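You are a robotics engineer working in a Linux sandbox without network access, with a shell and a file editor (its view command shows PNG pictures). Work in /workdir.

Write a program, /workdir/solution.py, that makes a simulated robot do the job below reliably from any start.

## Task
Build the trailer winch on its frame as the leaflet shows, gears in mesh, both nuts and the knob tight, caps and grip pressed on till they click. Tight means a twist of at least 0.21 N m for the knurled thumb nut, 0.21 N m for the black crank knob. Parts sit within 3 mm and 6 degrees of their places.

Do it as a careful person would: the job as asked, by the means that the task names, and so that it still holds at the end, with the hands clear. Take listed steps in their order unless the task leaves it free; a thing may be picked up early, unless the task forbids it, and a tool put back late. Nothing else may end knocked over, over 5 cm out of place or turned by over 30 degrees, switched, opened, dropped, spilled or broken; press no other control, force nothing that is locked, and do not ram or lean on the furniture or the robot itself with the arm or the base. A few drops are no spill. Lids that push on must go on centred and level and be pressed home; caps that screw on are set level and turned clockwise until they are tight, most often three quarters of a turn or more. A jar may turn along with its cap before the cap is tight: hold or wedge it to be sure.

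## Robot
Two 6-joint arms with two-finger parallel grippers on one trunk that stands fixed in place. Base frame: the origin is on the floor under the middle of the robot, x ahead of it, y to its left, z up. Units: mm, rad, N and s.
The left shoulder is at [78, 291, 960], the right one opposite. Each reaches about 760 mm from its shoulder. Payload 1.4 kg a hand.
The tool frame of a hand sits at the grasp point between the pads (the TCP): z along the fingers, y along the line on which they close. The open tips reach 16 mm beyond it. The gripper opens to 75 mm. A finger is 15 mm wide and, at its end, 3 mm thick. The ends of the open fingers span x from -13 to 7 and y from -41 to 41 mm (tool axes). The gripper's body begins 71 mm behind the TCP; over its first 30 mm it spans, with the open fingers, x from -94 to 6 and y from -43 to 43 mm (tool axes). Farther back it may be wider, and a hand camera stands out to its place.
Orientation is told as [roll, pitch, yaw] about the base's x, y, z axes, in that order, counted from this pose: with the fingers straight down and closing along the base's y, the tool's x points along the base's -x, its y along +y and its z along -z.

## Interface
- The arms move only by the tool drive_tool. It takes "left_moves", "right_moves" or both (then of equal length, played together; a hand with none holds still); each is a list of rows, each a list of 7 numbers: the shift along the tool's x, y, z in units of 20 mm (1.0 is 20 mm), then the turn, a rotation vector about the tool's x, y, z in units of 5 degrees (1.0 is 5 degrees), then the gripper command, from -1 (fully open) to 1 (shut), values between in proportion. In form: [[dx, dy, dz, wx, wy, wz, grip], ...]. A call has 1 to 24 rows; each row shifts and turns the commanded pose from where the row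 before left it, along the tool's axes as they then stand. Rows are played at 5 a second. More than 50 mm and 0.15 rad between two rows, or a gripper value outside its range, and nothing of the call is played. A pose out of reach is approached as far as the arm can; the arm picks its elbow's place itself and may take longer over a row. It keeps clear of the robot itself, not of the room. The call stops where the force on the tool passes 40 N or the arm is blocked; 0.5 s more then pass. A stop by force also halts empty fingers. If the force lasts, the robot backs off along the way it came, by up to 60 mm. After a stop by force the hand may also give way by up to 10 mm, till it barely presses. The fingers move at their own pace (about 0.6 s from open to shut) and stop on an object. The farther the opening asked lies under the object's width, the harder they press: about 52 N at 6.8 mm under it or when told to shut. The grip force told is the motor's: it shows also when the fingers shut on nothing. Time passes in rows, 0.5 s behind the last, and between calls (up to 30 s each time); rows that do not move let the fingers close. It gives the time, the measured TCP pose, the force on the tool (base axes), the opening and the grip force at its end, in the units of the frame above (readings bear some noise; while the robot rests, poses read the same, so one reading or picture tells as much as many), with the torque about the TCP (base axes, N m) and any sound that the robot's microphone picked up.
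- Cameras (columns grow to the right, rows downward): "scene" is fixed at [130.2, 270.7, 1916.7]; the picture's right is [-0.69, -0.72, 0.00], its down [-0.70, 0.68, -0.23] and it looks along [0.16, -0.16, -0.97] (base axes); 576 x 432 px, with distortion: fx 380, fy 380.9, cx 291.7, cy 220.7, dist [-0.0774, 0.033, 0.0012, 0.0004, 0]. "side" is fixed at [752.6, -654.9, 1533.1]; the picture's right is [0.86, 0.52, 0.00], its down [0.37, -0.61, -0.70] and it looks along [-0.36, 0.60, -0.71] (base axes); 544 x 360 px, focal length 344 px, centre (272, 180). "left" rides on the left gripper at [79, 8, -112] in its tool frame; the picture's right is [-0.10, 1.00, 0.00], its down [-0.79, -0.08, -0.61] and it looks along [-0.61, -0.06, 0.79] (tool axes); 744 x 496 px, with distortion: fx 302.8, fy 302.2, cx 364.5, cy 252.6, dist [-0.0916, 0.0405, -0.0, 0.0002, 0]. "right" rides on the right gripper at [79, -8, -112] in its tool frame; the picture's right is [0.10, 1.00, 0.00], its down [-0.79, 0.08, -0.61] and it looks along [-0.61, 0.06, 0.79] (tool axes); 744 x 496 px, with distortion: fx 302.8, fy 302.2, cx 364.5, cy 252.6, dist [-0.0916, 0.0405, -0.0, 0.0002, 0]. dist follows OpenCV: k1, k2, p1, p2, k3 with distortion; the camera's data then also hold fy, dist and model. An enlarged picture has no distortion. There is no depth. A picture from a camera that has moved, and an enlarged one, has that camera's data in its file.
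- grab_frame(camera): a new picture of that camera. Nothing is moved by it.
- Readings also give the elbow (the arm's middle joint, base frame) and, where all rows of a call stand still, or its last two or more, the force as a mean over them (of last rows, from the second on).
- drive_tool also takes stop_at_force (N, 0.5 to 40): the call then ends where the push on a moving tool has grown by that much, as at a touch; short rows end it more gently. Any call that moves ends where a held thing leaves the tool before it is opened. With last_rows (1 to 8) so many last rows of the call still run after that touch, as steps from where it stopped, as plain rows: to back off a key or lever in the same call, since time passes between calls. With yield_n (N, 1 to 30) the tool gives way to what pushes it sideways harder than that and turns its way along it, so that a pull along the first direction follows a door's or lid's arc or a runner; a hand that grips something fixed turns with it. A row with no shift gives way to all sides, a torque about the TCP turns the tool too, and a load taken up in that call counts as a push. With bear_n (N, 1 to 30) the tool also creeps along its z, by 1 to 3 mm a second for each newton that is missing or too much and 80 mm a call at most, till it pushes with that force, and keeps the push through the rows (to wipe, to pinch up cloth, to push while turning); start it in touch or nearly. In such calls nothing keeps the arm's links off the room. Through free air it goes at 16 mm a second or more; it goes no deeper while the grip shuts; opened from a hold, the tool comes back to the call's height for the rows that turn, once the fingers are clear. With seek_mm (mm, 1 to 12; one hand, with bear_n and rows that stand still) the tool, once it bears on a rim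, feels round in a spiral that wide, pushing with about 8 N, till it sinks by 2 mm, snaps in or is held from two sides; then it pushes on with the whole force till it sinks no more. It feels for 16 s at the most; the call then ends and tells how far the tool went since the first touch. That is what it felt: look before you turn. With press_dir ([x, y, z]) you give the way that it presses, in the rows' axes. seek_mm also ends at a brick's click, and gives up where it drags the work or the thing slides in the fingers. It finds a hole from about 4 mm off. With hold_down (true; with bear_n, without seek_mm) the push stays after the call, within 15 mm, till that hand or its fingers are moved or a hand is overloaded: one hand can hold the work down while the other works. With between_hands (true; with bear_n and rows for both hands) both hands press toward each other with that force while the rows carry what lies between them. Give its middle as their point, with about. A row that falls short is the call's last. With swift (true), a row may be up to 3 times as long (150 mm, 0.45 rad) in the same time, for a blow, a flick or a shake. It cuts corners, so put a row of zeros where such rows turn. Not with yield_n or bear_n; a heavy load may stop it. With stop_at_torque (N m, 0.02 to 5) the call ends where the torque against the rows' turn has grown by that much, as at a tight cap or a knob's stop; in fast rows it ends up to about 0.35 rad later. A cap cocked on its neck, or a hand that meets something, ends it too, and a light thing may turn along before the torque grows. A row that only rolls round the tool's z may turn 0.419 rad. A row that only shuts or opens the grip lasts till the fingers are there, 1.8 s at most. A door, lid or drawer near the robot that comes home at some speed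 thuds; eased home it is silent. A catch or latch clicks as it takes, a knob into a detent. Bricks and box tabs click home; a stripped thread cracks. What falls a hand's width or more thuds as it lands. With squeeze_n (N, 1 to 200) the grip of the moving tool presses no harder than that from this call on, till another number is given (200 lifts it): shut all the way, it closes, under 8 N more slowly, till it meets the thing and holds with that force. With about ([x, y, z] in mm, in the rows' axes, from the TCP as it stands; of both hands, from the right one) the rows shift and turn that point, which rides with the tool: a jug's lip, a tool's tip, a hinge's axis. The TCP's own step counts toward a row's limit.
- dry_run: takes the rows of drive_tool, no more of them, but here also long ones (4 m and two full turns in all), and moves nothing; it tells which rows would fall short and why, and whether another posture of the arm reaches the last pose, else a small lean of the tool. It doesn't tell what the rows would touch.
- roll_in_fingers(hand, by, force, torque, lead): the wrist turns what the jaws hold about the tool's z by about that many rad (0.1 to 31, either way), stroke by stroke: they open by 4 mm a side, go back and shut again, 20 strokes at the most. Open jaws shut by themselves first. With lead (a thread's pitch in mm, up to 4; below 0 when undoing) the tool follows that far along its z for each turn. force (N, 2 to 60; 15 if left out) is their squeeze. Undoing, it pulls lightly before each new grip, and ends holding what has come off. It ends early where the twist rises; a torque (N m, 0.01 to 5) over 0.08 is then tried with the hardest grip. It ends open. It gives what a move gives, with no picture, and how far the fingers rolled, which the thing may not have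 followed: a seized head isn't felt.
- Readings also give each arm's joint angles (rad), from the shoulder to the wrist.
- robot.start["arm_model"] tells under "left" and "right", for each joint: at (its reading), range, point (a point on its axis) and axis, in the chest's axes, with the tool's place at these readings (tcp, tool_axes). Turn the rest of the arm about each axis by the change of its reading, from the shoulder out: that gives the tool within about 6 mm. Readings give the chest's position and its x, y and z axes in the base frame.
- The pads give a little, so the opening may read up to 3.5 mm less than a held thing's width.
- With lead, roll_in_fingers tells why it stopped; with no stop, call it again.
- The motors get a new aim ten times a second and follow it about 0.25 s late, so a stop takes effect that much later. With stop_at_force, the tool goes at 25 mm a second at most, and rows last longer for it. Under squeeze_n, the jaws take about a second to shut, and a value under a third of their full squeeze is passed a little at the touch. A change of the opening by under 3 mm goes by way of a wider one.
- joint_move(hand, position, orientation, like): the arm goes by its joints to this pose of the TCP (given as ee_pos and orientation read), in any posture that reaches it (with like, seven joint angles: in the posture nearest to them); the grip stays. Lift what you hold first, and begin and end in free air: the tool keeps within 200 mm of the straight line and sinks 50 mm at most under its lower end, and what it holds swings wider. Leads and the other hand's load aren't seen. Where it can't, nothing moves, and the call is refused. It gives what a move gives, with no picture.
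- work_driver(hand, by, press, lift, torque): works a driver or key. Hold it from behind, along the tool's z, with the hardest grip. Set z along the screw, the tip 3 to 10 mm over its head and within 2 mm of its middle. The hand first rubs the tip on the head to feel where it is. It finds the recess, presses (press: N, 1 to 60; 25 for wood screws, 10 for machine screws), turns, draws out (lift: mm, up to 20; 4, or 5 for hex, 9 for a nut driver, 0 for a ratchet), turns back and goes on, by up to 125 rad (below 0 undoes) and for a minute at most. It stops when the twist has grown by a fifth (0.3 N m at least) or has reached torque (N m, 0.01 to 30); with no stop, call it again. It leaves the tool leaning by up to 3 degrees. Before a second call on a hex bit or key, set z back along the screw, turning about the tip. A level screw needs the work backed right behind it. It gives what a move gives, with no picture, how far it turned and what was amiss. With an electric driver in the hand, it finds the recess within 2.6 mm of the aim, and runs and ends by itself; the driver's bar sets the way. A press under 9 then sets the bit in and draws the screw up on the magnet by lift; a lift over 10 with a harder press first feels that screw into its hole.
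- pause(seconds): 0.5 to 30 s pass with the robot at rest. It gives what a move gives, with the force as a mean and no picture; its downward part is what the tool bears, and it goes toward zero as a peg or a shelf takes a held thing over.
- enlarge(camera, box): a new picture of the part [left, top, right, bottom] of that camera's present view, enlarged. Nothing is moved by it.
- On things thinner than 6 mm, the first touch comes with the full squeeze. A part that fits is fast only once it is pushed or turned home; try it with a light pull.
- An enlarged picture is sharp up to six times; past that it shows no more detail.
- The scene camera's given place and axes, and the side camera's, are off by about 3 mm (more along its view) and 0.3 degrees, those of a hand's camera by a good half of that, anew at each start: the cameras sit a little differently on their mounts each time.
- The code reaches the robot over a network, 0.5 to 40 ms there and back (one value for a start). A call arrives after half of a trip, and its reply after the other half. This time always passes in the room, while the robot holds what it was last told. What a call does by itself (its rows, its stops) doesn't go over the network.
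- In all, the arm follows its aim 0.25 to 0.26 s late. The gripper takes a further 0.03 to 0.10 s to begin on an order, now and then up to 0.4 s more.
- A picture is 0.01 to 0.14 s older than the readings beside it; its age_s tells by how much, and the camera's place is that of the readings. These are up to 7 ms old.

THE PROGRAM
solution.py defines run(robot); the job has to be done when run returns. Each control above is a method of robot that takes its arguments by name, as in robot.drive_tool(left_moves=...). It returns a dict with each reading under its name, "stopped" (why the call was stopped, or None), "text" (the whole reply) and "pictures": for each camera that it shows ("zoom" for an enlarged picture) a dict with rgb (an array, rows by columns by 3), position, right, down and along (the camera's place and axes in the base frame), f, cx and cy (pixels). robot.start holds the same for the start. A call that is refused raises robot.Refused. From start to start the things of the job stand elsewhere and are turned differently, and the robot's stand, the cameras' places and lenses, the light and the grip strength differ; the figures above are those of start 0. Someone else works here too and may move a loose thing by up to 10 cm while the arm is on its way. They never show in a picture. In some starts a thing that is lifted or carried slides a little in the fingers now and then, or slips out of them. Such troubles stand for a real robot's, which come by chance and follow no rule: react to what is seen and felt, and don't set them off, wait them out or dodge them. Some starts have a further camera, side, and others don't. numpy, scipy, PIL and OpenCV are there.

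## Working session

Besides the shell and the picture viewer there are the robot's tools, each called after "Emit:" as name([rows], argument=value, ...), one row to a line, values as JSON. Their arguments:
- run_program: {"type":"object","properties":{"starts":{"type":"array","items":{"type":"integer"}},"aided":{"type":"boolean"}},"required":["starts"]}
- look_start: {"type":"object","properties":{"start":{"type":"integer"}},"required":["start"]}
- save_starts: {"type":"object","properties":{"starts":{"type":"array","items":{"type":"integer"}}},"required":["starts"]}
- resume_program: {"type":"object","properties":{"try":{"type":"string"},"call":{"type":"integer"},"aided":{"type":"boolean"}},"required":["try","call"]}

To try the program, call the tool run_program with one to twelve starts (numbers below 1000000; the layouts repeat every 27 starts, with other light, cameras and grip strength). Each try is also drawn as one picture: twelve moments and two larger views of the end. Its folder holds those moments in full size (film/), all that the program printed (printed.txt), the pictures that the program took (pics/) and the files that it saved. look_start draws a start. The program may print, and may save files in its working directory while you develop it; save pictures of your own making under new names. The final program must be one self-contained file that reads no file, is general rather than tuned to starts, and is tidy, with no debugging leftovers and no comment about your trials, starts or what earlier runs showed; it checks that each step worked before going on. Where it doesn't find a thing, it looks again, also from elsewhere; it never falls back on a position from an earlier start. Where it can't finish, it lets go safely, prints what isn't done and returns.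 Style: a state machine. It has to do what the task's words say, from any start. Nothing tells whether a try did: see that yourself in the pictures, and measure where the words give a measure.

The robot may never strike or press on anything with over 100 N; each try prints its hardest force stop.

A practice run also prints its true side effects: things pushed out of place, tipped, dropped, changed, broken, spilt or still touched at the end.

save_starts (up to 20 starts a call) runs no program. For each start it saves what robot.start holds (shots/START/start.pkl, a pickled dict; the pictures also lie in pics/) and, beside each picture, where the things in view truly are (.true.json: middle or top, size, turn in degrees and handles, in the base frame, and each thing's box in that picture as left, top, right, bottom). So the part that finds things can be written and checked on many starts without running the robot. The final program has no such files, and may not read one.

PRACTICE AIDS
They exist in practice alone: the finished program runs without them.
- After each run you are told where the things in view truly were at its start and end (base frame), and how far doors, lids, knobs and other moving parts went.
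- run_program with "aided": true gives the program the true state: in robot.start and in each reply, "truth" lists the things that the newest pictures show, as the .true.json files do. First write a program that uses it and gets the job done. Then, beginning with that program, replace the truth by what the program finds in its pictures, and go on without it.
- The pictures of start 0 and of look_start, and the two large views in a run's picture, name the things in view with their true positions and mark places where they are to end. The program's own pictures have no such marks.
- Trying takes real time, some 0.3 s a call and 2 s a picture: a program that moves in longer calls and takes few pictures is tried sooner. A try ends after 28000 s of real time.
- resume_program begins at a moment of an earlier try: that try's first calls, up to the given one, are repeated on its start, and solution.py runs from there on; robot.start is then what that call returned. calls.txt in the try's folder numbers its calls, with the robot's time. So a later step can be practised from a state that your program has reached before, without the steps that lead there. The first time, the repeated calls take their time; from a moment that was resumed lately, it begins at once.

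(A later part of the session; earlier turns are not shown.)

```bash
cd /workdir; cat src/a_geometry.py src/b_shapes.py src/c_parts.py
```

```text
"""Builds the trailer winch on its frame, step by step as the leaflet shows."""
import contextlib
import functools
import itertools
from dataclasses import dataclass

import cv2
import numpy as np
from scipy.linalg import block_diag
from scipy.spatial import ConvexHull
from scipy.spatial.distance import cdist
from scipy.spatial.transform import Rotation

cv2.setNumThreads(1)

# ---------------------------------------------------------------- geometry
# Lengths are in mm, angles in rad, and a pose is a 4 x 4 matrix.

DEG = np.pi / 180
UP = np.array([0.0, 0.0, 1.0])
FINGERS_DOWN = np.diag([-1.0, 1.0, -1.0])
BENCH_Z = 740.0


def rx(a):
    c, s = np.cos(a), np.sin(a)
    return np.array([[1, 0, 0], [0, c, -s], [0, s, c]])


def ry(a):
    c, s = np.cos(a), np.sin(a)
    return np.array([[c, 0, s], [0, 1, 0], [-s, 0, c]])


def rz(a):
    c, s = np.cos(a), np.sin(a)
    return np.array([[c, -s, 0], [s, c, 0], [0, 0, 1]])


def rot(vector):
    return cv2.Rodrigues(np.array(vector, float))[0]


def rotvec(matrix):
    m = np.array(matrix[:3, :3])
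    half = np.array([m[2, 1] - m[1, 2], m[0, 2] - m[2, 0], m[1, 0] - m[0, 1]]) / 2
    sine, cosine = np.linalg.norm(half), (np.trace(m) - 1) / 2
    if cosine < -0.9:
        return cv2.Rodrigues(m)[0].ravel()
    return half * (np.arctan2(sine, cosine) / sine if sine > 1e-12 else 1.0)


def pose(position=(0, 0, 0), axes=None):
    out = np.eye(4)
    out[:3, 3] = position
    if axes is not None:
        out[:3, :3] = axes
    return out


def upright(x, y, z, yaw=0.0):
    return pose((x, y, z), rz(yaw))


def inv(p):
    return pose(-p[:3, :3].T @ p[:3, 3], p[:3, :3].T)


def apply(p, points):
    return np.asarray(points, float) @ p[:3, :3].T + p[:3, 3]


def shifted(p, by):
    return pose(by) @ p


def raised(p, height):
    return shifted(p, UP * height)


def turned(p, centre, axes):
    """The pose p after a turn about a point, both given in p's outer frame."""
    return pose(centre, axes) @ pose(-np.asarray(centre, float)) @ p


def nudge(step):
    """A small motion (shift, rotation vector) as a pose."""
    return pose(step[:3], rot(step[3:]))


def step_of(p):
    return np.r_[p[:3, 3], rotvec(p)]


def adjoint(p):
    """Maps a small motion in p's axes to the same motion in the outer frame."""
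    out = np.zeros((6, 6))
    out[:3, :3] = out[3:, 3:] = p[:3, :3]
    out[:3, 3:] = np.cross(p[:3, 3], p[:3, :3].T).T
    return out


def spread(*deviations):
    return np.diag(np.square(deviations, dtype=float))


def between(a, b, share):
    return pose(a[:3, 3] + (b[:3, 3] - a[:3, 3]) * share,
                a[:3, :3] @ rot(rotvec(inv(a) @ b) * share))


def distance_between(a, b, lever):
    """How far apart two poses are, their turn counted at that lever."""
    return norm(step_of(inv(a) @ b) * np.repeat([1, lever], 3))


def yaw_of(p):
    return np.arctan2(p[1, 0] - p[0, 1], p[0, 0] + p[1, 1])


def bearing(v):
    return np.arctan2(v[1], v[0])


def lean_of(p):
    return np.arccos(np.clip(p[2, 2], -1, 1))


def wrap(angle, period=2 * np.pi):
    return (angle + period / 2) % period - period / 2


def norm(v):
    return np.linalg.norm(v, axis=-1)


def unit(v):
    return v / np.maximum(norm(v), 1e-9)[..., None]


def note(*what):  # DEV
    print(*what)  # DEV


def mishap_note(mishap):  # DEV
    import traceback  # DEV
    if isinstance(mishap, TimeoutError): raise mishap  # DEV
    note("MISHAP", repr(mishap), "" if type(mishap).__name__ in ("Stopped", "Lost") else traceback.format_exc()[-700:])  # DEV


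QUIET = []  # DEV


@contextlib.contextmanager  # DEV
def quiet():  # DEV
    QUIET.append(1)  # DEV
    try: yield  # DEV
    finally: QUIET.pop()  # DEV


def checkpoint(*what):  # DEV
    pass  # DEV


def show(*what):  # DEV
    pass  # DEV
from a_geometry import *


# ------------------------------------------------------------------ shapes

def polar(radii, angles, at=(0, 0)):
    return np.stack([radii * np.cos(angles), radii * np.sin(angles)], -1) + at


def circle(radius, at=(0, 0)):
    return polar(radius, np.arange(0, 360, 4) * DEG, at)


def hexagon(across):
    return polar(across / np.sqrt(3), np.arange(30, 390, 60) * DEG)


def rounded(length, width, radius=0.0, at=(0, 0)):
    x, y = length / 2 - radius, width / 2 - radius
    arc = np.linspace(0, 90, 9 if radius else 1)
    return np.vstack([polar(radius, (arc + 90 * i) * DEG, corner) for i, corner
                      in enumerate([(x, y), (-x, y), (-x, -y), (x, -y)])]) + at


def gear(count, tip, root, widths, phase=0.0):
    flank = list(zip(widths, (tip, (tip + root) / 2, root)))
    return toothed(count, [(-w, r) for w, r in flank[::-1]] + flank, phase)


def lobed(radius, depth):
    angles = np.arange(0, 360, 3) * DEG
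    return polar(radius - depth * (1 - np.sin(5 * angles)) / 2, angles)


def toothed(count, profile, phase=0.0):
    """An outline that repeats a profile of (share of the pitch, radius)."""
    share, radii = np.array(profile).T
    angles = (np.arange(count)[:, None] + share).ravel() * 2 * np.pi / count
    return polar(np.tile(radii, count), angles + phase)


class Shape:
    """The edges that a camera sees on a thing, and the solids that it fills."""

    def __init__(self, spacing=0.7):
        self.spacing = spacing
        self.rims = np.zeros((0, 4, 3))   # point, direction, normals of the two faces
        self.flanks = np.zeros((0, 4))    # point on a rod's axis, radius
        self.rods = np.zeros((0, 5))      # x, y, radius, foot, top
        self.boxes = np.zeros((0, 6))     # low corner, high corner
        self.hulls = []                   # planes of convex bodies that only hide things
        self.patches = []                 # colour, points on a top face that has it

    def rim(self, outline, z, face=1):
        """A level edge round an anticlockwise outline, on a top (1) or an underside (-1)."""
        corners = np.c_[outline, np.full(len(outline), z)]
        legs = np.roll(corners, -1, 0) - corners
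        run = np.r_[0, np.cumsum(norm(legs))]
        at = np.arange(self.spacing / 2, run[-1], self.spacing)
        leg = np.searchsorted(run, at) - 1
        way = unit(legs)[leg]
        new = [corners[leg] + way * (at - run[leg])[:, None], way,
               np.cross(way, UP), np.tile(face * UP, (len(at), 1))]
        self.rims = np.vstack([self.rims, np.stack(new, 1)])
        return self

    def wire(self, *corners):
        for a, b in itertools.pairwise(np.array(corners, float)):
            points = np.linspace(a, b, int(norm(b - a) / self.spacing) + 3)[1:-1]
            self.rims = np.vstack([self.rims, [[p, unit(b - a), UP, -UP] for p in points]])
        return self

    def prism(self, outline, foot, top):
        walls = np.cross(unit(np.c_[np.roll(outline, -1, 0) - outline, 0 * outline[:, 0]]), UP)
        for corner, before, after in zip(outline, np.roll(walls, 1, 0), walls):
            if np.cross(before, after)[2] > 0 and before @ after < 0.6:
                self.rims = np.vstack([self.rims, [
                    [(*corner, z), UP, before, after]
                    for z in np.arange(foot + 0.8, top - 0.8, self.spacing)]])
        return self.rim(outline, foot, -1).rim(outline, top)

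    def holes(self, z, *radii, at=(0, 0)):
        for radius in radii:
            self.rim(circle(radius, at), z)
        return self

    def bore(self, radius):
        """The hole as it shows on the underside."""
        return self.rim(circle(radius), 0, -1)

    def paint(self, colour, outline, z):
        self.patches.append((colour, np.c_[outline, np.full(len(outline), z)][::3]))
        return self

    def flank(self, radius, foot, top, at=(0, 0)):
        new = [(*at, z, radius) for z in np.arange(foot + 0.8, top - 0.8, self.spacing)]
        self.flanks = np.vstack([self.flanks, *new])
        return self

    def core(self, radius, foot, top, at=(0, 0)):
        self.rods = np.vstack([self.rods, (*at, radius, foot, top)])
        return self

    def rod(self, radius, foot, top, at=(0, 0)):
        self.prism(circle(radius, at), foot, top)
        return self.flank(radius, foot, top, at).core(radius, foot, top, at)

    def pin(self, radius, foot, top, end, taper, at=(0, 0)):
        """A rod that narrows to the radius `end` over its last `taper` mm."""
        self.rim(circle(radius, at), foot, -1).rim(circle(end, at), top)
        self.flank(radius, foot, top - taper, at).core(radius, foot, top - taper, at)
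        return self.core(end, top - taper - 1, top, at)

    def box(self, low, high):
        self.boxes = np.vstack([self.boxes, (*low, *high)])
        return self

    def hull(self, corners):
        self.hulls.append(np.unique(ConvexHull(corners).equations.round(4), axis=0))
        return self

    def slab(self, length, width, radius, foot, top, at=(0, 0)):
        self.prism(rounded(length, width, radius, at), foot, top)
        for half in {(length / 2, width / 2 - radius), (length / 2 - radius, width / 2)}:
            self.box((*np.subtract(at, half), foot), (*np.add(at, half), top))
        return self

    def bounds(self):
        x, y, r, foot, top = self.rods.T
        solids = np.vstack([self.boxes, np.c_[x - r, y - r, foot, x + r, y + r, top]])
        return np.array([solids[:, :3].min(0), solids[:, 3:].max(0)])

    @property
    def height(self):
        return self.bounds[1, 2]

    @property
    def middle(self):
        return self.bounds.mean(0)

    @property
    def size(self):
        return np.ptp(self.bounds, axis=0).max()

    def edges_from(self, eye):
        """Points and directions of all edges, with the rods' flanks as seen from there."""
        centre, radius = self.flanks[:, :3], self.flanks[:, 3:]
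        away = (eye - centre) * (1, 1, 0)
        share = np.minimum(radius / np.maximum(norm(away), 1e-6)[:, None], 1)
        base = centre + unit(away) * radius * share
        side = np.cross(UP, unit(away)) * radius * np.sqrt(1 - share ** 2)
        facing = np.sum(self.rims[:, 2:] * (eye - self.rims[:, :1]), 2).max(1) > 0
        return (np.vstack([self.rims[facing, 0], base + side, base - side]),
                np.vstack([self.rims[facing, 1], np.tile(UP, (2 * len(base), 1))]))

    def hides(self, points, eye, margin):
        """Which points lie behind the solids, these grown by the margin."""
        ray = eye - points
        ray[np.abs(ray) < 1e-6] = 1e-6
        hidden = np.zeros(len(points), bool)
        flat = np.sum(ray[:, :2] ** 2, 1)
        for x, y, radius, foot, top in self.rods:
            a = (foot - margin - points[:, 2]) / ray[:, 2]
            b = (top + margin - points[:, 2]) / ray[:, 2]
            enter, leave = np.maximum(np.minimum(a, b), 0), np.minimum(np.maximum(a, b), 1)
            off = points[:, :2] - (x, y)
            near = np.clip(-np.sum(off * ray[:, :2], 1) / flat, enter, leave)
            hidden |= (enter < leave) & (norm(off + ray[:, :2] * near[:, None]) < radius + margin)
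        for box in self.boxes:
            a, b = (box[:3] - margin - points) / ray, (box[3:] + margin - points) / ray
            enter = np.maximum(np.minimum(a, b).max(1), 0)
            hidden |= enter < np.minimum(np.maximum(a, b).min(1), 1)
        for planes in self.hulls:
            rate = ray @ planes[:, :3].T
            cut = -(points @ planes[:, :3].T + planes[:, 3] - 0.5) / rate
            hidden |= np.where(rate < 0, cut, 0).max(1).clip(0) < np.where(rate > 0, cut, 1).min(1)
        return hidden

    def distance(self, points):
        """How far each point lies outside the solids."""
        best = np.full(len(points), np.inf)
        for x, y, radius, foot, top in self.rods:
            out = np.c_[norm(points[:, :2] - (x, y)) - radius,
                        np.maximum(foot - points[:, 2], points[:, 2] - top)]
            best = np.minimum(best, norm(np.maximum(out, 0)) + np.minimum(out.max(1), 0))
        for box in self.boxes:
            out = np.maximum(box[:3] - points, points - box[3:])
            best = np.minimum(best, norm(np.maximum(out, 0)) + np.minimum(out.max(1), 0))
        return best
from b_shapes import *

# ------------------------------------------------------------------- parts
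# A thing's origin is at its foot, on the axis of its hole. The frame's lies on top of its
# plate, with x from the left stud to the right one.

FRAME_HEIGHT = 24.0
LEFT_STUD, AXLE, BEARING, RIGHT_STUD = (-105, 0), (-30, 0), (32.5, 0), (105, 0)
PAWL_POST, STOP_PIN = (72, -20), (52, -31)
CRANK_PIN = (115, 0)
STAND_PEGS = ((-28, 0), (28, 0))


def frame_shape():
    s = Shape(1.0).slab(270, 120, 3, -FRAME_HEIGHT, -4).slab(249.8, 113.9, 12, -4, 0)
    s.rim(rounded(55, 14, 0, (62, 40)), 0.3).holes(0, 7.25, at=BEARING)
    for screw in itertools.product((-110, 110), (-44, 44)):
        s.holes(1.5, 4.4, at=screw)
    for stud in (LEFT_STUD, RIGHT_STUD):
        s.pin(4, 0, 84.7, 2.5, 3, stud)
    s.pin(6, 0, 83.5, 4.8, 1.2, AXLE).pin(3, 0, 19.3, 2.2, 0.8, STOP_PIN)
    s.pin(8, 0, 11.7, 7.3, 0.8, PAWL_POST).pin(4, 11.7, 29.6, 3, 1.2, PAWL_POST)
    return s.paint("white", rounded(230, 104, 20), 0)


def drum_shape():
    s = Shape().prism(gear(40, 52.5, 47, (0.08, 0.205, 0.32)), 0, 8).core(47, 0, 8)
    s.rod(27, 8, 51).holes(51, 10.7, 7.15).bore(7.15)
    return s.paint("brass", circle(41), 8).paint("blue", circle(19), 51)


def shaft_shape():
    s = Shape().rod(7, 0, 16).prism(gear(10, 15, 9.4, (0.05, 0.19, 0.3), 90 * DEG), 16, 26)
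    s.core(9.4, 16, 26).prism(hexagon(15), 26, 37).core(7.5, 26, 37).rod(7, 37, 110)
    return s.prism(hexagon(10), 110, 119).core(5, 110, 119).pin(3.75, 119, 130, 2.5, 1.5)


def ring_shape():
    s = Shape().prism(toothed(12, [(0, 18), (0.06, 14.6)]), 0, 10).core(14.6, 0, 10)
    return s.rim(hexagon(16.3), 0, -1).rim(hexagon(16.3), 10).paint("steel", circle(12), 10)


def pawl_shape():
    outline = np.vstack([polar(9, np.linspace(-129.5, 129.5, 60) * DEG), (-34.9, 1), (-34.9, -1)])
    s = Shape().prism(outline, 0, 10).core(9, 0, 10).holes(10, 4.55)
    for x, half in ((-14, 5), (-22, 3.4), (-29, 2), (-34.5, 0.9)):
        s.box((x, -half, 0), (0, half, 10))
    return s.paint("red", np.vstack([circle(6.8), rounded(18, 2, 1, (-17, 0))]), 10)


def plate_shape():
    s = Shape(1.0).slab(250, 48, 12, 0, 4)
    for at, radius in ((LEFT_STUD, 4.5), (AXLE, 6.3), (BEARING, 9.85), (RIGHT_STUD, 4.5)):
        s.holes(4, radius, at=at)
    return s.paint("white", rounded(230, 36, 15), 4)


def crank_shape():
    outline = rounded(138.3, 26, 6.3, (56.15, 0))
    outline[:, 1] -= 2.9 * np.sign(outline[:, 1]) * (outline[:, 0] > 50)
    s = Shape().prism(outline, 0, 10).rim(hexagon(10.6), 10).pin(5, 10, 50, 4.2, 1, CRANK_PIN)
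    s.box((-11, -11.3, 0), (50, 11.3, 10)).box((40, -9.6, 0), (122, 9.6, 10))
    return s.paint("white", rounded(85, 10, 5, (55, 0)), 10)


def nut_shape():
    s = Shape().rod(9, 0, 5).rim(circle(14.35), 5.05, -1).flank(14.8, 5, 13).core(14.5, 5, 12.6)
    return s.core(13.2, 5, 14).holes(14, 5, 13.6).bore(5).paint("brass", circle(9), 14)


def knob_shape():
    s = Shape().rod(9, 0, 5).rim(lobed(17, 3), 4.5, -1).rim(lobed(17, 3), 15.8)
    for lobe in polar(11.8, np.arange(18, 360, 72) * DEG):
        s.flank(6, 5, 15, lobe).core(5.9, 5.3, 14.5, lobe)
    s.core(14, 4.5, 15.8).holes(16, 8.4, 5.05).bore(5)
    return s.paint("black", circle(11), 16).paint("brass", circle(6.6), 16)


def cap_shape(radius, bore, top, end, taper, colour):
    s = Shape().pin(radius, 0, top, end, taper).bore(bore)
    return s.paint(colour, circle(radius / 2), top)


def stand_shape():
    s = Shape(1.0).slab(100, 40, 0, 0, 6)
    for peg in STAND_PEGS:
        s.core(9, 6, 19, peg).pin(5.1, 19, 25.2, 4, 1, peg)
    return s.paint("wood", rounded(10, 30, 5), 6)


def rack_shape():
    s = Shape(1.0).box((-67, -10, 0), (67, 10, 6))
    return s.slab(12, 80, 0, 0, 14, (-67, 0)).slab(12, 80, 0, 0, 14, (67, 0))


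def leaflet_shape():
    s = Shape()
    for z in range(0, 300, 30):
        s.box((-220, 0.45 * z - 2, z), (220, 250, z + 30))
    return s


# A finger's cross-sections in tool axes: z, least x and thickness.
FINGER = np.array([(16, -5, 3.2), (4, -16, 4.8), (-11, -29, 7.5), (-25, -42, 12.5), (-39, -60, 17.5),
                   (-50, -96, 22.5), (-66, -96, 23)], float)


def finger_shape(side):
    s = Shape()
    for wire in (((-41.7, 1.57, -24.8), (-16.2, -0.13, 3.2)), ((-3.4, 0, 15.95), (4.6, 0, 15.95)),
                 ((6.6, 0.3, 14.85), (6.6, 2.4, 14.85)), ((6.1, 4.78, 4.2), (6.1, 7.44, -10.8)),
                 ((6.1, 8.1, -12.8), (6.1, 13.1, -24.8))):
        s.wire(*np.multiply(wire, (1, side, 1)))
    for sections in (FINGER[:3], FINGER[2:5], FINGER[4:]):
        s.hull([(x, side * y, z) for z, back, thick in sections for x in (back, 7) for y in (0, thick)])
    return s


def palm_shape():
    s = Shape().box((-95, -44, -91), (7, 44, -66)).core(32, -200, -91, (-44, 0))
    return s.box((68, -25, -142), (104, 25, -104)).box((0, -16, -130), (70, 16, -100))


SHAPES = {
    "finger": finger_shape(1),
    "thumb": finger_shape(-1),
    "palm": palm_shape(),
    "frame": frame_shape(),
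    "washer": Shape().rod(16, 0, 2.5).holes(2.5, 7.15).paint("white", circle(11.5), 2.5),
    "drum": drum_shape(),
    "cheek": Shape().rod(40, 0, 1.8).rod(12.85, 1.8, 12).holes(12, 7.1).bore(7.1)
                    .paint("brass", circle(30), 1.8),
    "shaft": shaft_shape(),
    "ring": ring_shape(),
    "pawl": pawl_shape(),
    "yellow cap": cap_shape(8, 4.2, 11.6, 7.35, 1.5, "yellow"),
    "tube": Shape().rod(9.5, 0, 70).holes(70, 4.6).paint("white", circle(7), 70),
    "plate": plate_shape(),
    "bush": Shape().rod(9.4, 0.9, 3.6).core(8.5, 0, 2).rod(14, 3.6, 12.6).holes(12.6, 7.3).bore(7.3)
                   .paint("brass", circle(10.2), 12.6),
    "nut": nut_shape(),
    "blue cap": cap_shape(11.5, 6.2, 13.2, 10.9, 1.5, "blue"),
    "crank": crank_shape(),
    "knob": knob_shape(),
    "grip": cap_shape(13.4, 5.5, 66, 10.7, 4, "black").rim(circle(13.4), 62, -1),
    "stand": stand_shape(),
    "rack": rack_shape(),
    "block": Shape(1.0).slab(50, 50, 0, 0, 20).paint("wood", circle(20), 20),
    "leaflet": leaflet_shape(),
    "trunk": Shape().box((-200, -420, 0), (165, 420, 1300)),
}
# The turn after which a thing looks the same again; the others are round.
PERIODS = {kind: degrees * DEG for kind, degrees in dict(
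    frame=360, drum=9, shaft=180, ring=60, pawl=360, plate=360, crank=360, knob=72,
    stand=180, rack=180, block=90).items()}
# How else than upright a part may come to rest. Washers and the plate are alike on both sides.
ON_SIDE, ON_HEAD = ry(90 * DEG), ry(180 * DEG)
FALLS = {"tube": [ON_SIDE], "grip": [ON_SIDE], "shaft": [ry(95.2 * DEG)], "cheek": [ON_HEAD],
         "drum": [ry(120.7 * DEG), ON_HEAD], "crank": [rx(90 * DEG), rx(-90 * DEG)],
         "pawl": [rx(90 * DEG) @ rz(13.3 * DEG)],
         **dict.fromkeys(("ring", "yellow cap", "bush", "nut", "blue cap", "knob"), [ON_SIDE, ON_HEAD])}


def resting(kind, axes):
    """The pose in which a part that is turned so rests on a floor, its middle over the origin."""
    shape = SHAPES[kind]
    return pose(-np.r_[axes[:2] @ shape.middle, min(shape.rims[:, 0] @ axes[2])], axes)


@dataclass(eq=False)
class Thing:
    kind: str
    local: np.ndarray         # its pose on its carrier
    carrier: object = None    # an arm, another thing, or None for the bench
    doubtful: bool = False    # it may rest otherwise than is believed

    @property
    def shape(self):
        return SHAPES[self.kind]

    @property
    def pose(self):
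        return self.local if self.carrier is None else self.carrier.pose @ self.local

    @property
    def at(self):
        return self.pose[:3, 3]

    @property
    def middle(self):
        return apply(self.pose, self.shape.middle)

    @property
    def floor(self):
        return apply(self.pose, self.shape.rims[:, 0])[:, 2].min()

    @property
    def fallen(self):
        return lean_of(self.pose) > 1

    @property
    def upended(self):
        return lean_of(self.pose) > 2.6

    def slopes(self):
        """How it moves in the base frame with each of its unknowns."""
        return adjoint(self.pose)

    def correct(self, step):
        self.local = self.local @ nudge(step)
```

```bash
cd /workdir; cat src/d_vision.py src/e_survey.py src/f_tracker.py
```

```text
from c_parts import *


# ------------------------------------------------------------------ vision

# Ranges of log(red / green), log(green / blue) and log(brightness), less the bench's.
COLOURS = {
    "bench": [((-0.04, 0.035), (-0.055, 0.035), (-3, 0.3))],
    "white": [((0.01, 0.14), (-0.18, 0.03), (0.1, 3))],
    "black": [((0.08, 0.22), (-0.38, -0.08), (-3, 0.15))],
    "steel": [((0.04, 0.22), (-0.38, -0.05), (-3, 3))],
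    "red": [((0.38, 1.3), (-0.2, 0.05), (-3, 3))],
    "blue": [((-0.5, 0.0), (-0.9, -0.3), (-3, 3))],
    "yellow": [((0.04, 0.33), (0.35, 1.1), (-3, 3))],
    "wood": [((0.2, 0.33), (0.12, 0.26), (-3, 3))],
    "brass": [((0.02, 0.55), (0.2, 0.55), (-3, 3)), ((0.0, 0.35), (-0.18, 0.45), (0.22, 3))],
}


class View:
    """A picture with its lens, and the pose that its camera is believed to have."""

    def __init__(self, picture):
        self.rgb = np.asarray(picture["rgb"], np.float32)
        self.size = np.array(self.rgb.shape[1::-1])
        self.focal = np.array([picture["f"], picture.get("fy", picture["f"])])
        self.centre = np.array([picture["cx"], picture["cy"]]) - 0.5
        self.dist = np.array(picture.get("dist", np.zeros(5)), float)
        u, _, v = np.linalg.svd(np.array([picture[k] for k in ("right", "down", "along")]).T)
        self.camera = pose(picture["position"], u @ v)
        self._grain = {}

    def shrink(self, share):
        size = np.rint(self.size * min(share, 1)).astype(int)
        self.rgb = cv2.resize(self.rgb, size, interpolation=cv2.INTER_AREA)
        self.focal = self.focal * size / self.size
        self.centre = (self.centre + 0.5) * size / self.size - 0.5
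        self.size = size

    def pixels(self, points):
        return self.lens(apply(inv(self.camera), points))

    def lens(self, local):
        xy = local[..., :2] / np.maximum(local[..., 2:], 1.0)
        if self.dist.any():
            k1, k2, p1, p2, k3 = self.dist
            x, y = xy[..., 0], xy[..., 1]
            r2 = np.minimum(x * x + y * y, 9)
            gain = 1 + r2 * (k1 + r2 * (k2 + r2 * k3))
            xy = np.stack([x * gain + 2 * p1 * x * y + p2 * (r2 + 2 * x * x),
                           y * gain + p1 * (r2 + 2 * y * y) + 2 * p2 * x * y], -1)
        return xy * self.focal + self.centre

    def ground(self, pixels, z):
        """Where the rays through these pixels of an undistorted picture reach that height."""
        xy = (np.asarray(pixels, float) - self.centre) / self.focal
        rays = np.concatenate([xy, np.ones_like(xy[..., :1])], -1) @ self.camera[:3, :3].T
        return self.camera[:3, 3] + rays * (z - self.camera[2, 3]) / rays[..., 2:]

    def inside(self, pixels, margin=4):
        return np.all((pixels >= margin) & (pixels <= self.size - 1 - margin), -1)

    def sample(self, pixels, image=None):
        grid = np.asarray(pixels, np.float32).reshape(len(pixels), -1, 2)
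        out = cv2.remap(self.rgb if image is None else image, grid, None,
                        cv2.INTER_LINEAR, borderMode=cv2.BORDER_REPLICATE)
        return out.reshape(*pixels.shape[:-1], -1)

    def tones(self):
        red, green, blue = np.log(cv2.blur(self.rgb, (3, 3)) + 8).transpose(2, 0, 1)
        tones = np.dstack([red - green, green - blue, (red + green + blue) / 3])
        few = tones[::4, ::4].reshape(-1, 3)
        bench = (few[:, 0] < 0.02) & (few[:, 1] > 0.02) & (few[:, 1] - few[:, 0] > 0.1)
        return tones - np.median(few[bench] if bench.any() else few, 0)

    @staticmethod
    def likeness(tones, colour):
        """How much these tones are of that colour, from 0 to 1."""
        beyond = [functools.reduce(np.maximum, (np.maximum(low - tones[..., i], tones[..., i] - high)
                                                for i, (low, high) in enumerate(box)))
                  for box in COLOURS[colour]]
        return np.clip(1 - np.min(beyond, 0) / 0.03, 0, 1)

    def colour_match(self, thing):
        return np.mean([
            self.likeness(self.sample(self.pixels(apply(thing.pose, points)), self.tones),
                          colour).mean() for colour, points in thing.shape.patches] or [1])

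    def edge_field(self):
        """Sharp edges at each pixel, as cos and sin of the doubled angle; shadows are soft."""
        field = sharp = 0
        for channel in cv2.split(cv2.GaussianBlur(self.rgb, (0, 0), 0.9)):
            gx, gy = (cv2.Sobel(channel, -1, *order, scale=0.125) for order in ((1, 0), (0, 1)))
            field += np.dstack([gx * gx - gy * gy, 2 * gx * gy])
            sharp += sum(g * (g - 1.15 * cv2.GaussianBlur(g, (0, 0), 2.5)) for g in (gx, gy))
        sharp = np.maximum(sharp, 0)
        peak = cv2.dilate(sharp, np.ones((3, 3), np.uint8))
        return unit(field) * (sharp / (peak + 12.0))[..., None]

    def grain(self, blur):
        if blur not in self._grain:
            self._grain[blur] = cv2.GaussianBlur(self.edge_field, (0, 0), blur) * (0.6 + 0.7 * blur)
        return self._grain[blur]

    def edges_of(self, things, others=(), gap=3.0):
        """The things' edges that show in this picture: points, directions and owners."""
        eye = self.camera[:3, 3]
        found = [(np.zeros((0, 3)), np.zeros((0, 3)), np.zeros(0, int))]
        for index, thing in enumerate(things):
            points, ways = thing.shape.edges_from(apply(inv(thing.pose), eye))
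            points, ways = apply(thing.pose, points), ways @ thing.pose[:3, :3].T
            at = self.pixels(points)
            keep = self.inside(at) & ((points - eye) @ self.camera[:3, 2] > 25)
            run = norm(self.pixels(points + ways * thing.shape.spacing) - at) * keep
            keep &= np.diff(np.floor(np.cumsum(run) / gap), prepend=0) > 0
            found.append((points[keep], ways[keep], np.full(keep.sum(), index)))
        points, ways, owner = (np.concatenate(part) for part in zip(*found))
        for index, thing in enumerate([*things, *(t for t in others if t not in things)]):
            back = inv(thing.pose)
            keep = ~thing.shape.hides(apply(back, points), apply(back, eye), -0.3)
            points, ways, owner = points[keep], ways[keep], owner[keep]
        return points, ways, owner

    def normals(self, points, ways):
        at = self.pixels(points)
        along = unit(self.pixels(points + ways * 0.2) - at)
        return at, along[..., ::-1] * (1, -1)

    def support(self, points, ways, blur=0.8):
        """How well the picture bears out each edge point, from -1 to 1."""
        at, n = self.normals(points, ways)
        field = self.sample(at, self.grain(blur))
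        agree = field[..., 0] * (n[..., 0] ** 2 - n[..., 1] ** 2) + field[..., 1] * 2 * n.prod(-1)
        return np.minimum(agree, 1) * self.inside(at, 1)

    def backing(self, thing, others=(), blur=0.8):
        points, ways, _ = self.edges_of([thing], others)
        return self.support(points, ways, blur).mean() if len(points) > 8 else 0.0

    def crossings(self, at, normal, reach):
        """Offset of the likeliest edge across each point, and how sure that is."""
        steps = np.arange(-reach - 2, reach + 2.1, 0.5)
        line = at[:, None] + normal[:, None] * steps[:, None]
        along = normal[:, None, ::-1] * (1, -1)
        profile = sum(self.sample(line + along * k) for k in (-1.2, 0, 1.2)) / 3
        slope = norm(profile[:, 3:] - profile[:, :-3])
        left, middle, right = slope[:, :-2], slope[:, 1:-1], slope[:, 2:]
        bend = np.minimum(left - 2 * middle + right, -1e-3)
        offset = steps[2:-3] + 0.25 + np.clip(0.25 * (left - right) / bend, -0.25, 0.25)
        merit = np.where((middle >= left) & (middle > right), middle, 0)
        choice = np.argmax(merit ** 0.7 * np.exp(-1.2 * (offset / reach) ** 2), 1)
        rows = np.arange(len(at))
        strength = merit[rows, choice]
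        return offset[rows, choice], strength ** 2 / (strength ** 2 + 14.0 ** 2)


@dataclass
class Fit:
    step: np.ndarray      # moves the edges, in the pivot's axes, onto the picture's
    spread: np.ndarray    # the covariance that is left
    support: float


def edge_slopes(view, points, ways, pivot):
    """How many pixels each edge point moves across its edge with a motion about the pivot."""
    at, normal = view.normals(points, ways)
    probes = np.diag([0.01] * 3 + [1e-4] * 3)
    return np.stack([np.sum((view.pixels(apply(pivot @ nudge(d) @ inv(pivot), points)) - at)
                            * normal, 1) / d.max() for d in probes], 1)


def search(view, points, ways, pivot, doubt):
    """The motion about the pivot, within the doubt, that lays the edges best on the picture."""
    thin = np.s_[::len(points) // 200 + 1]
    points, ways = points[thin], ways[thin]
    root = np.linalg.cholesky(doubt)
    _, sizes, modes = np.linalg.svd(edge_slopes(view, points, ways, pivot) @ root, False)
    sizes = np.maximum(sizes / np.sqrt(len(points)), 1e-6)
    stride = 1.2
    while np.prod(2 * np.rint(3 * sizes / stride) + 1) > 5000:
        stride *= 1.2
    counts = np.rint(3 * sizes / stride)
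    tries = np.array(list(itertools.product(*(np.arange(-n, n + 1) for n in counts))))
    tries = tries * stride / sizes
    local, local_ways = apply(inv(pivot), points), ways @ pivot[:3, :3]
    while True:
        steps = tries @ modes @ root.T
        axes = (pivot[:3, :3] @ Rotation.from_rotvec(steps[:, 3:]).as_matrix()).transpose(0, 2, 1)
        support = view.support(local @ axes + apply(pivot, steps[:, None, :3]),
                               local_ways @ axes, max(round(0.7 * stride), 0.8)).mean(1)
        order = np.argsort(0.003 * np.sum(tries ** 2, 1) - support)[:40]
        if stride < 1.3:
            return steps[order[0]]
        stride /= 2
        splits = [(-1, 1) if size > stride / 4 else (0,) for size in sizes]
        offsets = np.array(list(itertools.product(*splits))) * stride / sizes / 2
        tries = (tries[order, None] + offsets).reshape(-1, 6)


def align(view, points, ways, pivot, doubt, step, reaches=(4, 3, 2, 2)):
    """Refines a motion about the pivot that moves the edges, as one body, onto the picture's."""
    prior = np.linalg.inv(doubt)

    def moved():
        motion = pivot @ nudge(step) @ inv(pivot)
        return apply(motion, points), ways @ motion[:3, :3].T

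    for reach in reaches:
        at, normal = view.normals(*moved())
        offset, sure = view.crossings(at, normal, reach)
        sure = sure * view.inside(at, 2)
        slopes = edge_slopes(view, *moved(), pivot @ pose(step[:3]))
        change = np.zeros(6)
        for scale in (0.6, 0.35, 0.25, 0.25):
            rest = (offset - slopes @ change) / (scale * reach)
            weighted = slopes.T * sure / (1 + rest ** 2 / 2) ** 2
            information = weighted @ slopes + prior
            change = np.linalg.solve(information, weighted @ offset - prior @ step)
        step = step + change
    return Fit(step, np.linalg.inv(information), float(view.support(*moved()).mean()))
from d_vision import *

# ------------------------------------------------------------------ survey

AREA = np.array([[200.0, -560.0], [1000.0, 800.0]])
MAP_SCALE = 1.4    # pixels to a mm
# A round mark on each kind of thing: its middle, the radii of its edges, a colour and its radius.
MARKS = {
    "frame": ((*BEARING, 0), [7.25], "white", 45),
    "plate": ((*BEARING, 4), [9.85], "white", 17),
    "drum": ((0, 0, 51), [10.7, 27], "blue", 19),
    "cheek": ((0, 0, 2), [40], "brass", 30),
    "block": ((0, 0, 20), [], "wood", 21),
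    "washer": ((0, 0, 2.5), [7.15, 16], "white", 11.5),
    "knob": ((0, 0, 16), [4.8, 8.4], "black", 11.5),
    "pawl": ((0, 0, 10), [4.55, 9], "red", 6.8),
    "bush": ((0, 0, 12.6), [7.3, 14], "brass", 10.2),
    "nut": ((0, 0, 14), [5, 14.2], "brass", 9),
    "tube": ((0, 0, 70), [4.6, 9.5], "white", 7),
    "crank": ((0, 0, 10), [5.5], "white", 9),
    "ring": ((0, 0, 10), [8.5], "steel", 12),
    "blue cap": ((0, 0, 13), [11.3], "blue", 6),
    "yellow cap": ((0, 0, 11), [8], "yellow", 4),
    "grip": ((0, 0, 64), [13.2], "black", 8),
}


def overhead_map(whole, tiles):
    """The enlarged tiles joined into one picture, as a camera looking straight down sees it."""
    eye = whole.camera[:3, 3]
    height, width = np.rint(np.ptp(AREA, axis=0) * MAP_SCALE).astype(int)
    row, column = np.mgrid[4:height:8, 4:width:8] / MAP_SCALE
    ground = np.dstack([AREA[1, 0] - row, AREA[1, 1] - column, np.full(row.shape, BENCH_Z)])

    def pixels_in(view):
        return cv2.resize(view.pixels(ground).astype(np.float32), (width, height))

    at = pixels_in(whole)
    coarse, shown = whole.sample(at), whole.inside(at)
    rgb = coarse.copy()
    for tile in tiles:
        at = pixels_in(tile)
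        inside = tile.inside(at, 1)
        if inside.any():
            rgb[inside] = tile.sample(at)[inside]
            rgb[inside] *= np.median((coarse[inside] + 1) / (rgb[inside] + 1), 0)
    cy, cx = (AREA[1] - eye[:2]) * MAP_SCALE
    rgb[~shown] = 0
    return View(dict(rgb=rgb, f=(eye[2] - BENCH_Z) * MAP_SCALE, cx=cx, cy=cy, position=eye,
                     right=(0, -1, 0), down=(-1, 0, 0), along=(0, 0, -1)))


def mark_strength(view, kind):
    """How much each pixel of the map looks like the middle of that kind's mark."""
    (_, _, z), radii, colour, colour_radius = MARKS[kind]
    scale = view.focal[0] / (view.camera[2, 3] - BENCH_Z - z)
    half = int(max(*radii, colour_radius, 0) * scale) + 3
    y, x = np.mgrid[-half:half + 1, -half:half + 1]

    def ring(radius):
        weight = np.exp(-(np.hypot(x, y) - radius * scale) ** 2)
        return weight / weight.sum()

    def edge(radius):
        return sum(cv2.filter2D(view.grain(0.8)[..., i], -1, ring(radius) * wave(2 * np.arctan2(y, x)))
                   for i, wave in enumerate((np.cos, np.sin)))

    tint = cv2.filter2D(view.likeness(view.tones, colour), -1, ring(colour_radius))
    return functools.reduce(np.minimum, map(edge, radii), 1.0) * (0.2 + tint ** 2)


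def best_yaw(view, thing, centre, others=(), yaws=None):
    """The thing's pose after that turn about an upright through `centre` which fits best."""
    if yaws is None:
        period = PERIODS.get(thing.kind, 0.01)
        yaws = np.arange(0, period, 1.5 / np.ptp(thing.shape.bounds[:, 0]))
    poses = [turned(thing.pose, centre, rot(thing.pose[:3, 2] * yaw)) for yaw in yaws]
    return max(poses, key=lambda p: view.backing(Thing(thing.kind, p), others, 1.3))


def find(view, kind, free, foot):
    """What may be things of that kind standing on the free part of the map, each with its merit."""
    if kind not in MARKS:
        return []
    mark = np.array(MARKS[kind][0], float)
    strength = mark_strength(view, kind) * free
    found, best = [], strength.max()
    while len(found) < 5 and strength.max() > 0.5 * best:
        row, column = np.unravel_index(np.argmax(strength), strength.shape)
        share = strength[row, column] / max(best, 0.4)
        cv2.circle(strength, (column, row), int(12 * MAP_SCALE), 0, -1)
        centre = view.ground((column, row), foot + mark[2])
        thing = Thing(kind, best_yaw(view, Thing(kind, pose(centre - mark)), centre))
        fit = align(view, *view.edges_of([thing], gap=1.5)[:2], thing.pose,
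                    spread(2, 2, 0.01, 1e-4, 1e-4, 0.1), np.zeros(6))
        thing.correct(fit.step)
        found.append((share * fit.support * (0.3 + 0.7 * view.colour_match(thing)), thing))
    note("find", kind, np.round([f[0] for f in found], 2))
    return found


def likeliest(found, count):
    return [thing for merit, thing in sorted(found, key=lambda f: -f[0])[:count] if merit > 0.2]


def hull_of(view, points):
    return cv2.convexHull(np.rint(view.pixels(points)).clip(-9999, 9999).astype(np.int32))


def cover(view, free, thing):
    """Takes what the thing hides off the free part of the map."""
    rods = [[(*p, z) for p in circle(radius + 1, (x, y))[::4] for z in (foot, top)]
            for x, y, radius, foot, top in thing.shape.rods]
    boxes = [list(itertools.product(*box.reshape(2, 3).T)) for box in thing.shape.boxes]
    for corners in rods + boxes:
        cv2.fillConvexPoly(free, hull_of(view, apply(thing.pose, corners)), 0)


def outlines(mask, width):
    """The outlines of the mask's patches that are wider than that, the largest first."""
    kernel = cv2.getStructuringElement(cv2.MORPH_ELLIPSE, (int(width * MAP_SCALE) | 1,) * 2)
    mask = cv2.morphologyEx(mask.astype(np.uint8), cv2.MORPH_OPEN, kernel)
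    found, _ = cv2.findContours(mask, cv2.RETR_EXTERNAL, cv2.CHAIN_APPROX_NONE)
    return sorted(found, key=cv2.contourArea, reverse=True)


def overlap(view, thing, patch):
    """How well the thing's silhouette and that patch of the map cover each other, from 0 to 1."""
    beside = np.ones_like(patch)
    cover(view, beside, thing)
    return np.count_nonzero(patch > beside) / np.count_nonzero(patch >= beside)


def find_fallen(view, kind, free):
    """What may be parts of that kind that have fallen over, each with its merit."""
    size, found = SHAPES[kind].size, []
    odd = cv2.blur(view.likeness(view.tones, "bench"), (3, 3)) < 0.3
    doubt = spread(size / 16, 1, 0.01, 1e-4, 1e-4, 4 / size)
    for outline, axes in itertools.product(outlines(free & odd, 7)[:12], FALLS.get(kind, [])):
        rest, patch = resting(kind, axes), cv2.fillPoly(np.zeros_like(free), [outline], 1)
        box = view.ground(cv2.boxPoints(cv2.minAreaRect(outline)), BENCH_Z + Thing(kind, rest).middle[2])
        side = max(np.diff(box, axis=0), key=norm)
        if not 0.6 < norm(side) / size < 1.5:
            continue
        pivots = [upright(*box.mean(0)[:2], BENCH_Z, bearing(side) + yaw) for yaw in np.arange(0, 360, 15) * DEG]
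        for pivot in sorted(pivots, key=lambda p: -overlap(view, Thing(kind, p @ rest), patch))[:4]:
            points, ways, _ = view.edges_of([Thing(kind, pivot @ rest)], gap=1.5)
            if len(points) > 12:
                fit = align(view, points, ways, pivot, doubt, search(view, points, ways, pivot, doubt))
                thing = Thing(kind, pivot @ nudge(fit.step) @ rest)
                found.append(((0.2 + 0.6 * fit.support) * overlap(view, thing, patch), thing))
    note("  fallen", kind, [(round(m, 2), t.middle.round(), round(lean_of(t.pose) / DEG)) for m, t in sorted(found, key=lambda f: -f[0])[:3]])
    return found


def find_bench(view):
    """The bench's top on the map, less the leaflet; its corners; and the leaflet."""
    green = view.likeness(view.tones, "bench") > 0.5
    rim = cv2.convexHull(outlines(green, 8)[0])
    free = cv2.fillConvexPoly(np.zeros(green.shape, np.uint8), rim, 1)
    sheet = max(outlines(free & ~green, 30)[:2], key=lambda o: -o[:, 0, 1].mean())
    cv2.fillPoly(free, [sheet], 0)
    points = view.ground(sheet[:, 0], BENCH_Z)
    chords = [(a, b) for a, b in zip(points[::10], np.roll(points, -300, 0)[::10])
              if unit(b - a)[1] < -0.8]
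    on_line = max((np.abs((points - a) @ unit(np.cross(UP, b - a))) < 2 for a, b in chords),
                  key=np.sum)
    foot = points[on_line]
    left, right = foot[np.argmax(foot[:, 1])], foot[np.argmin(foot[:, 1])]
    leaflet = Thing("leaflet", upright(*(left + right) / 2, bearing(right - left)))
    corners = view.ground(cv2.boxPoints(cv2.minAreaRect(rim)), BENCH_Z)[:, :2]
    return free, corners, leaflet
from e_survey import *


# ----------------------------------------------------------------- tracker

class Tracker:
    """One Kalman filter over the arms' errors, the cameras' mounts and the things' poses.

    Each of these has a pose, a carrier that it rides on, slopes() and correct(step).
    """

    def __init__(self):
        self.slots = {}
        self.doubt = np.zeros((0, 0))

    def enter(self, node, doubt):
        """Starts on something new, or afresh on something known."""
        if node not in self.slots:
            self.slots[node] = np.arange(len(doubt)) + len(self.doubt)
            self.doubt = block_diag(self.doubt, doubt)
        self.fade(self.slots[node], 0.0, doubt)

    def fade(self, slot, kept, doubt):
        self.doubt[slot] *= kept
        self.doubt[:, slot] *= kept
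        self.doubt[np.ix_(slot, slot)] += doubt

    def loosen(self, node, doubt):
        self.fade(self.slots[node], 1.0, doubt)

    def slopes(self, node, seen_from, pivot):
        """How the node moves against the other one with each unknown, in the pivot's axes."""
        out = np.zeros((6, len(self.doubt)))
        for link, sign in ((node, 1), (seen_from, -1)):
            while link is not None:
                out[:, self.slots[link]] += sign * link.slopes()
                link = link.carrier
        return adjoint(inv(pivot)) @ out

    def expect(self, slopes):
        return slopes @ self.doubt @ slopes.T

    def accept(self, slopes, step, before, after):
        """Takes in that a quantity is off by that step, its doubt falling from before to after."""
        gain = np.linalg.solve(before, slopes @ self.doubt).T
        self.doubt = self.doubt - gain @ (before - after) @ gain.T
        self.doubt = (self.doubt + self.doubt.T) / 2
        change = gain @ step
        for node, slot in self.slots.items():
            node.correct(change[slot])

    def measure(self, slopes, surprise, noise):
        before = self.expect(slopes) + noise / 2
        gain = before @ np.linalg.inv(before + noise / 2)
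        self.accept(slopes, gain @ surprise, before, before - gain @ before)

    def hand_over(self, thing, carrier, place=None):
        """From now on the thing rides on that carrier, where it is or at a new place."""
        place = thing.pose if place is None else place
        change = np.eye(len(self.doubt))
        change[self.slots[thing]] = self.slopes(thing, carrier, place)
        self.doubt = change @ self.doubt @ change.T
        thing.local = place if carrier is None else inv(carrier.pose) @ place
        thing.carrier = carrier
```

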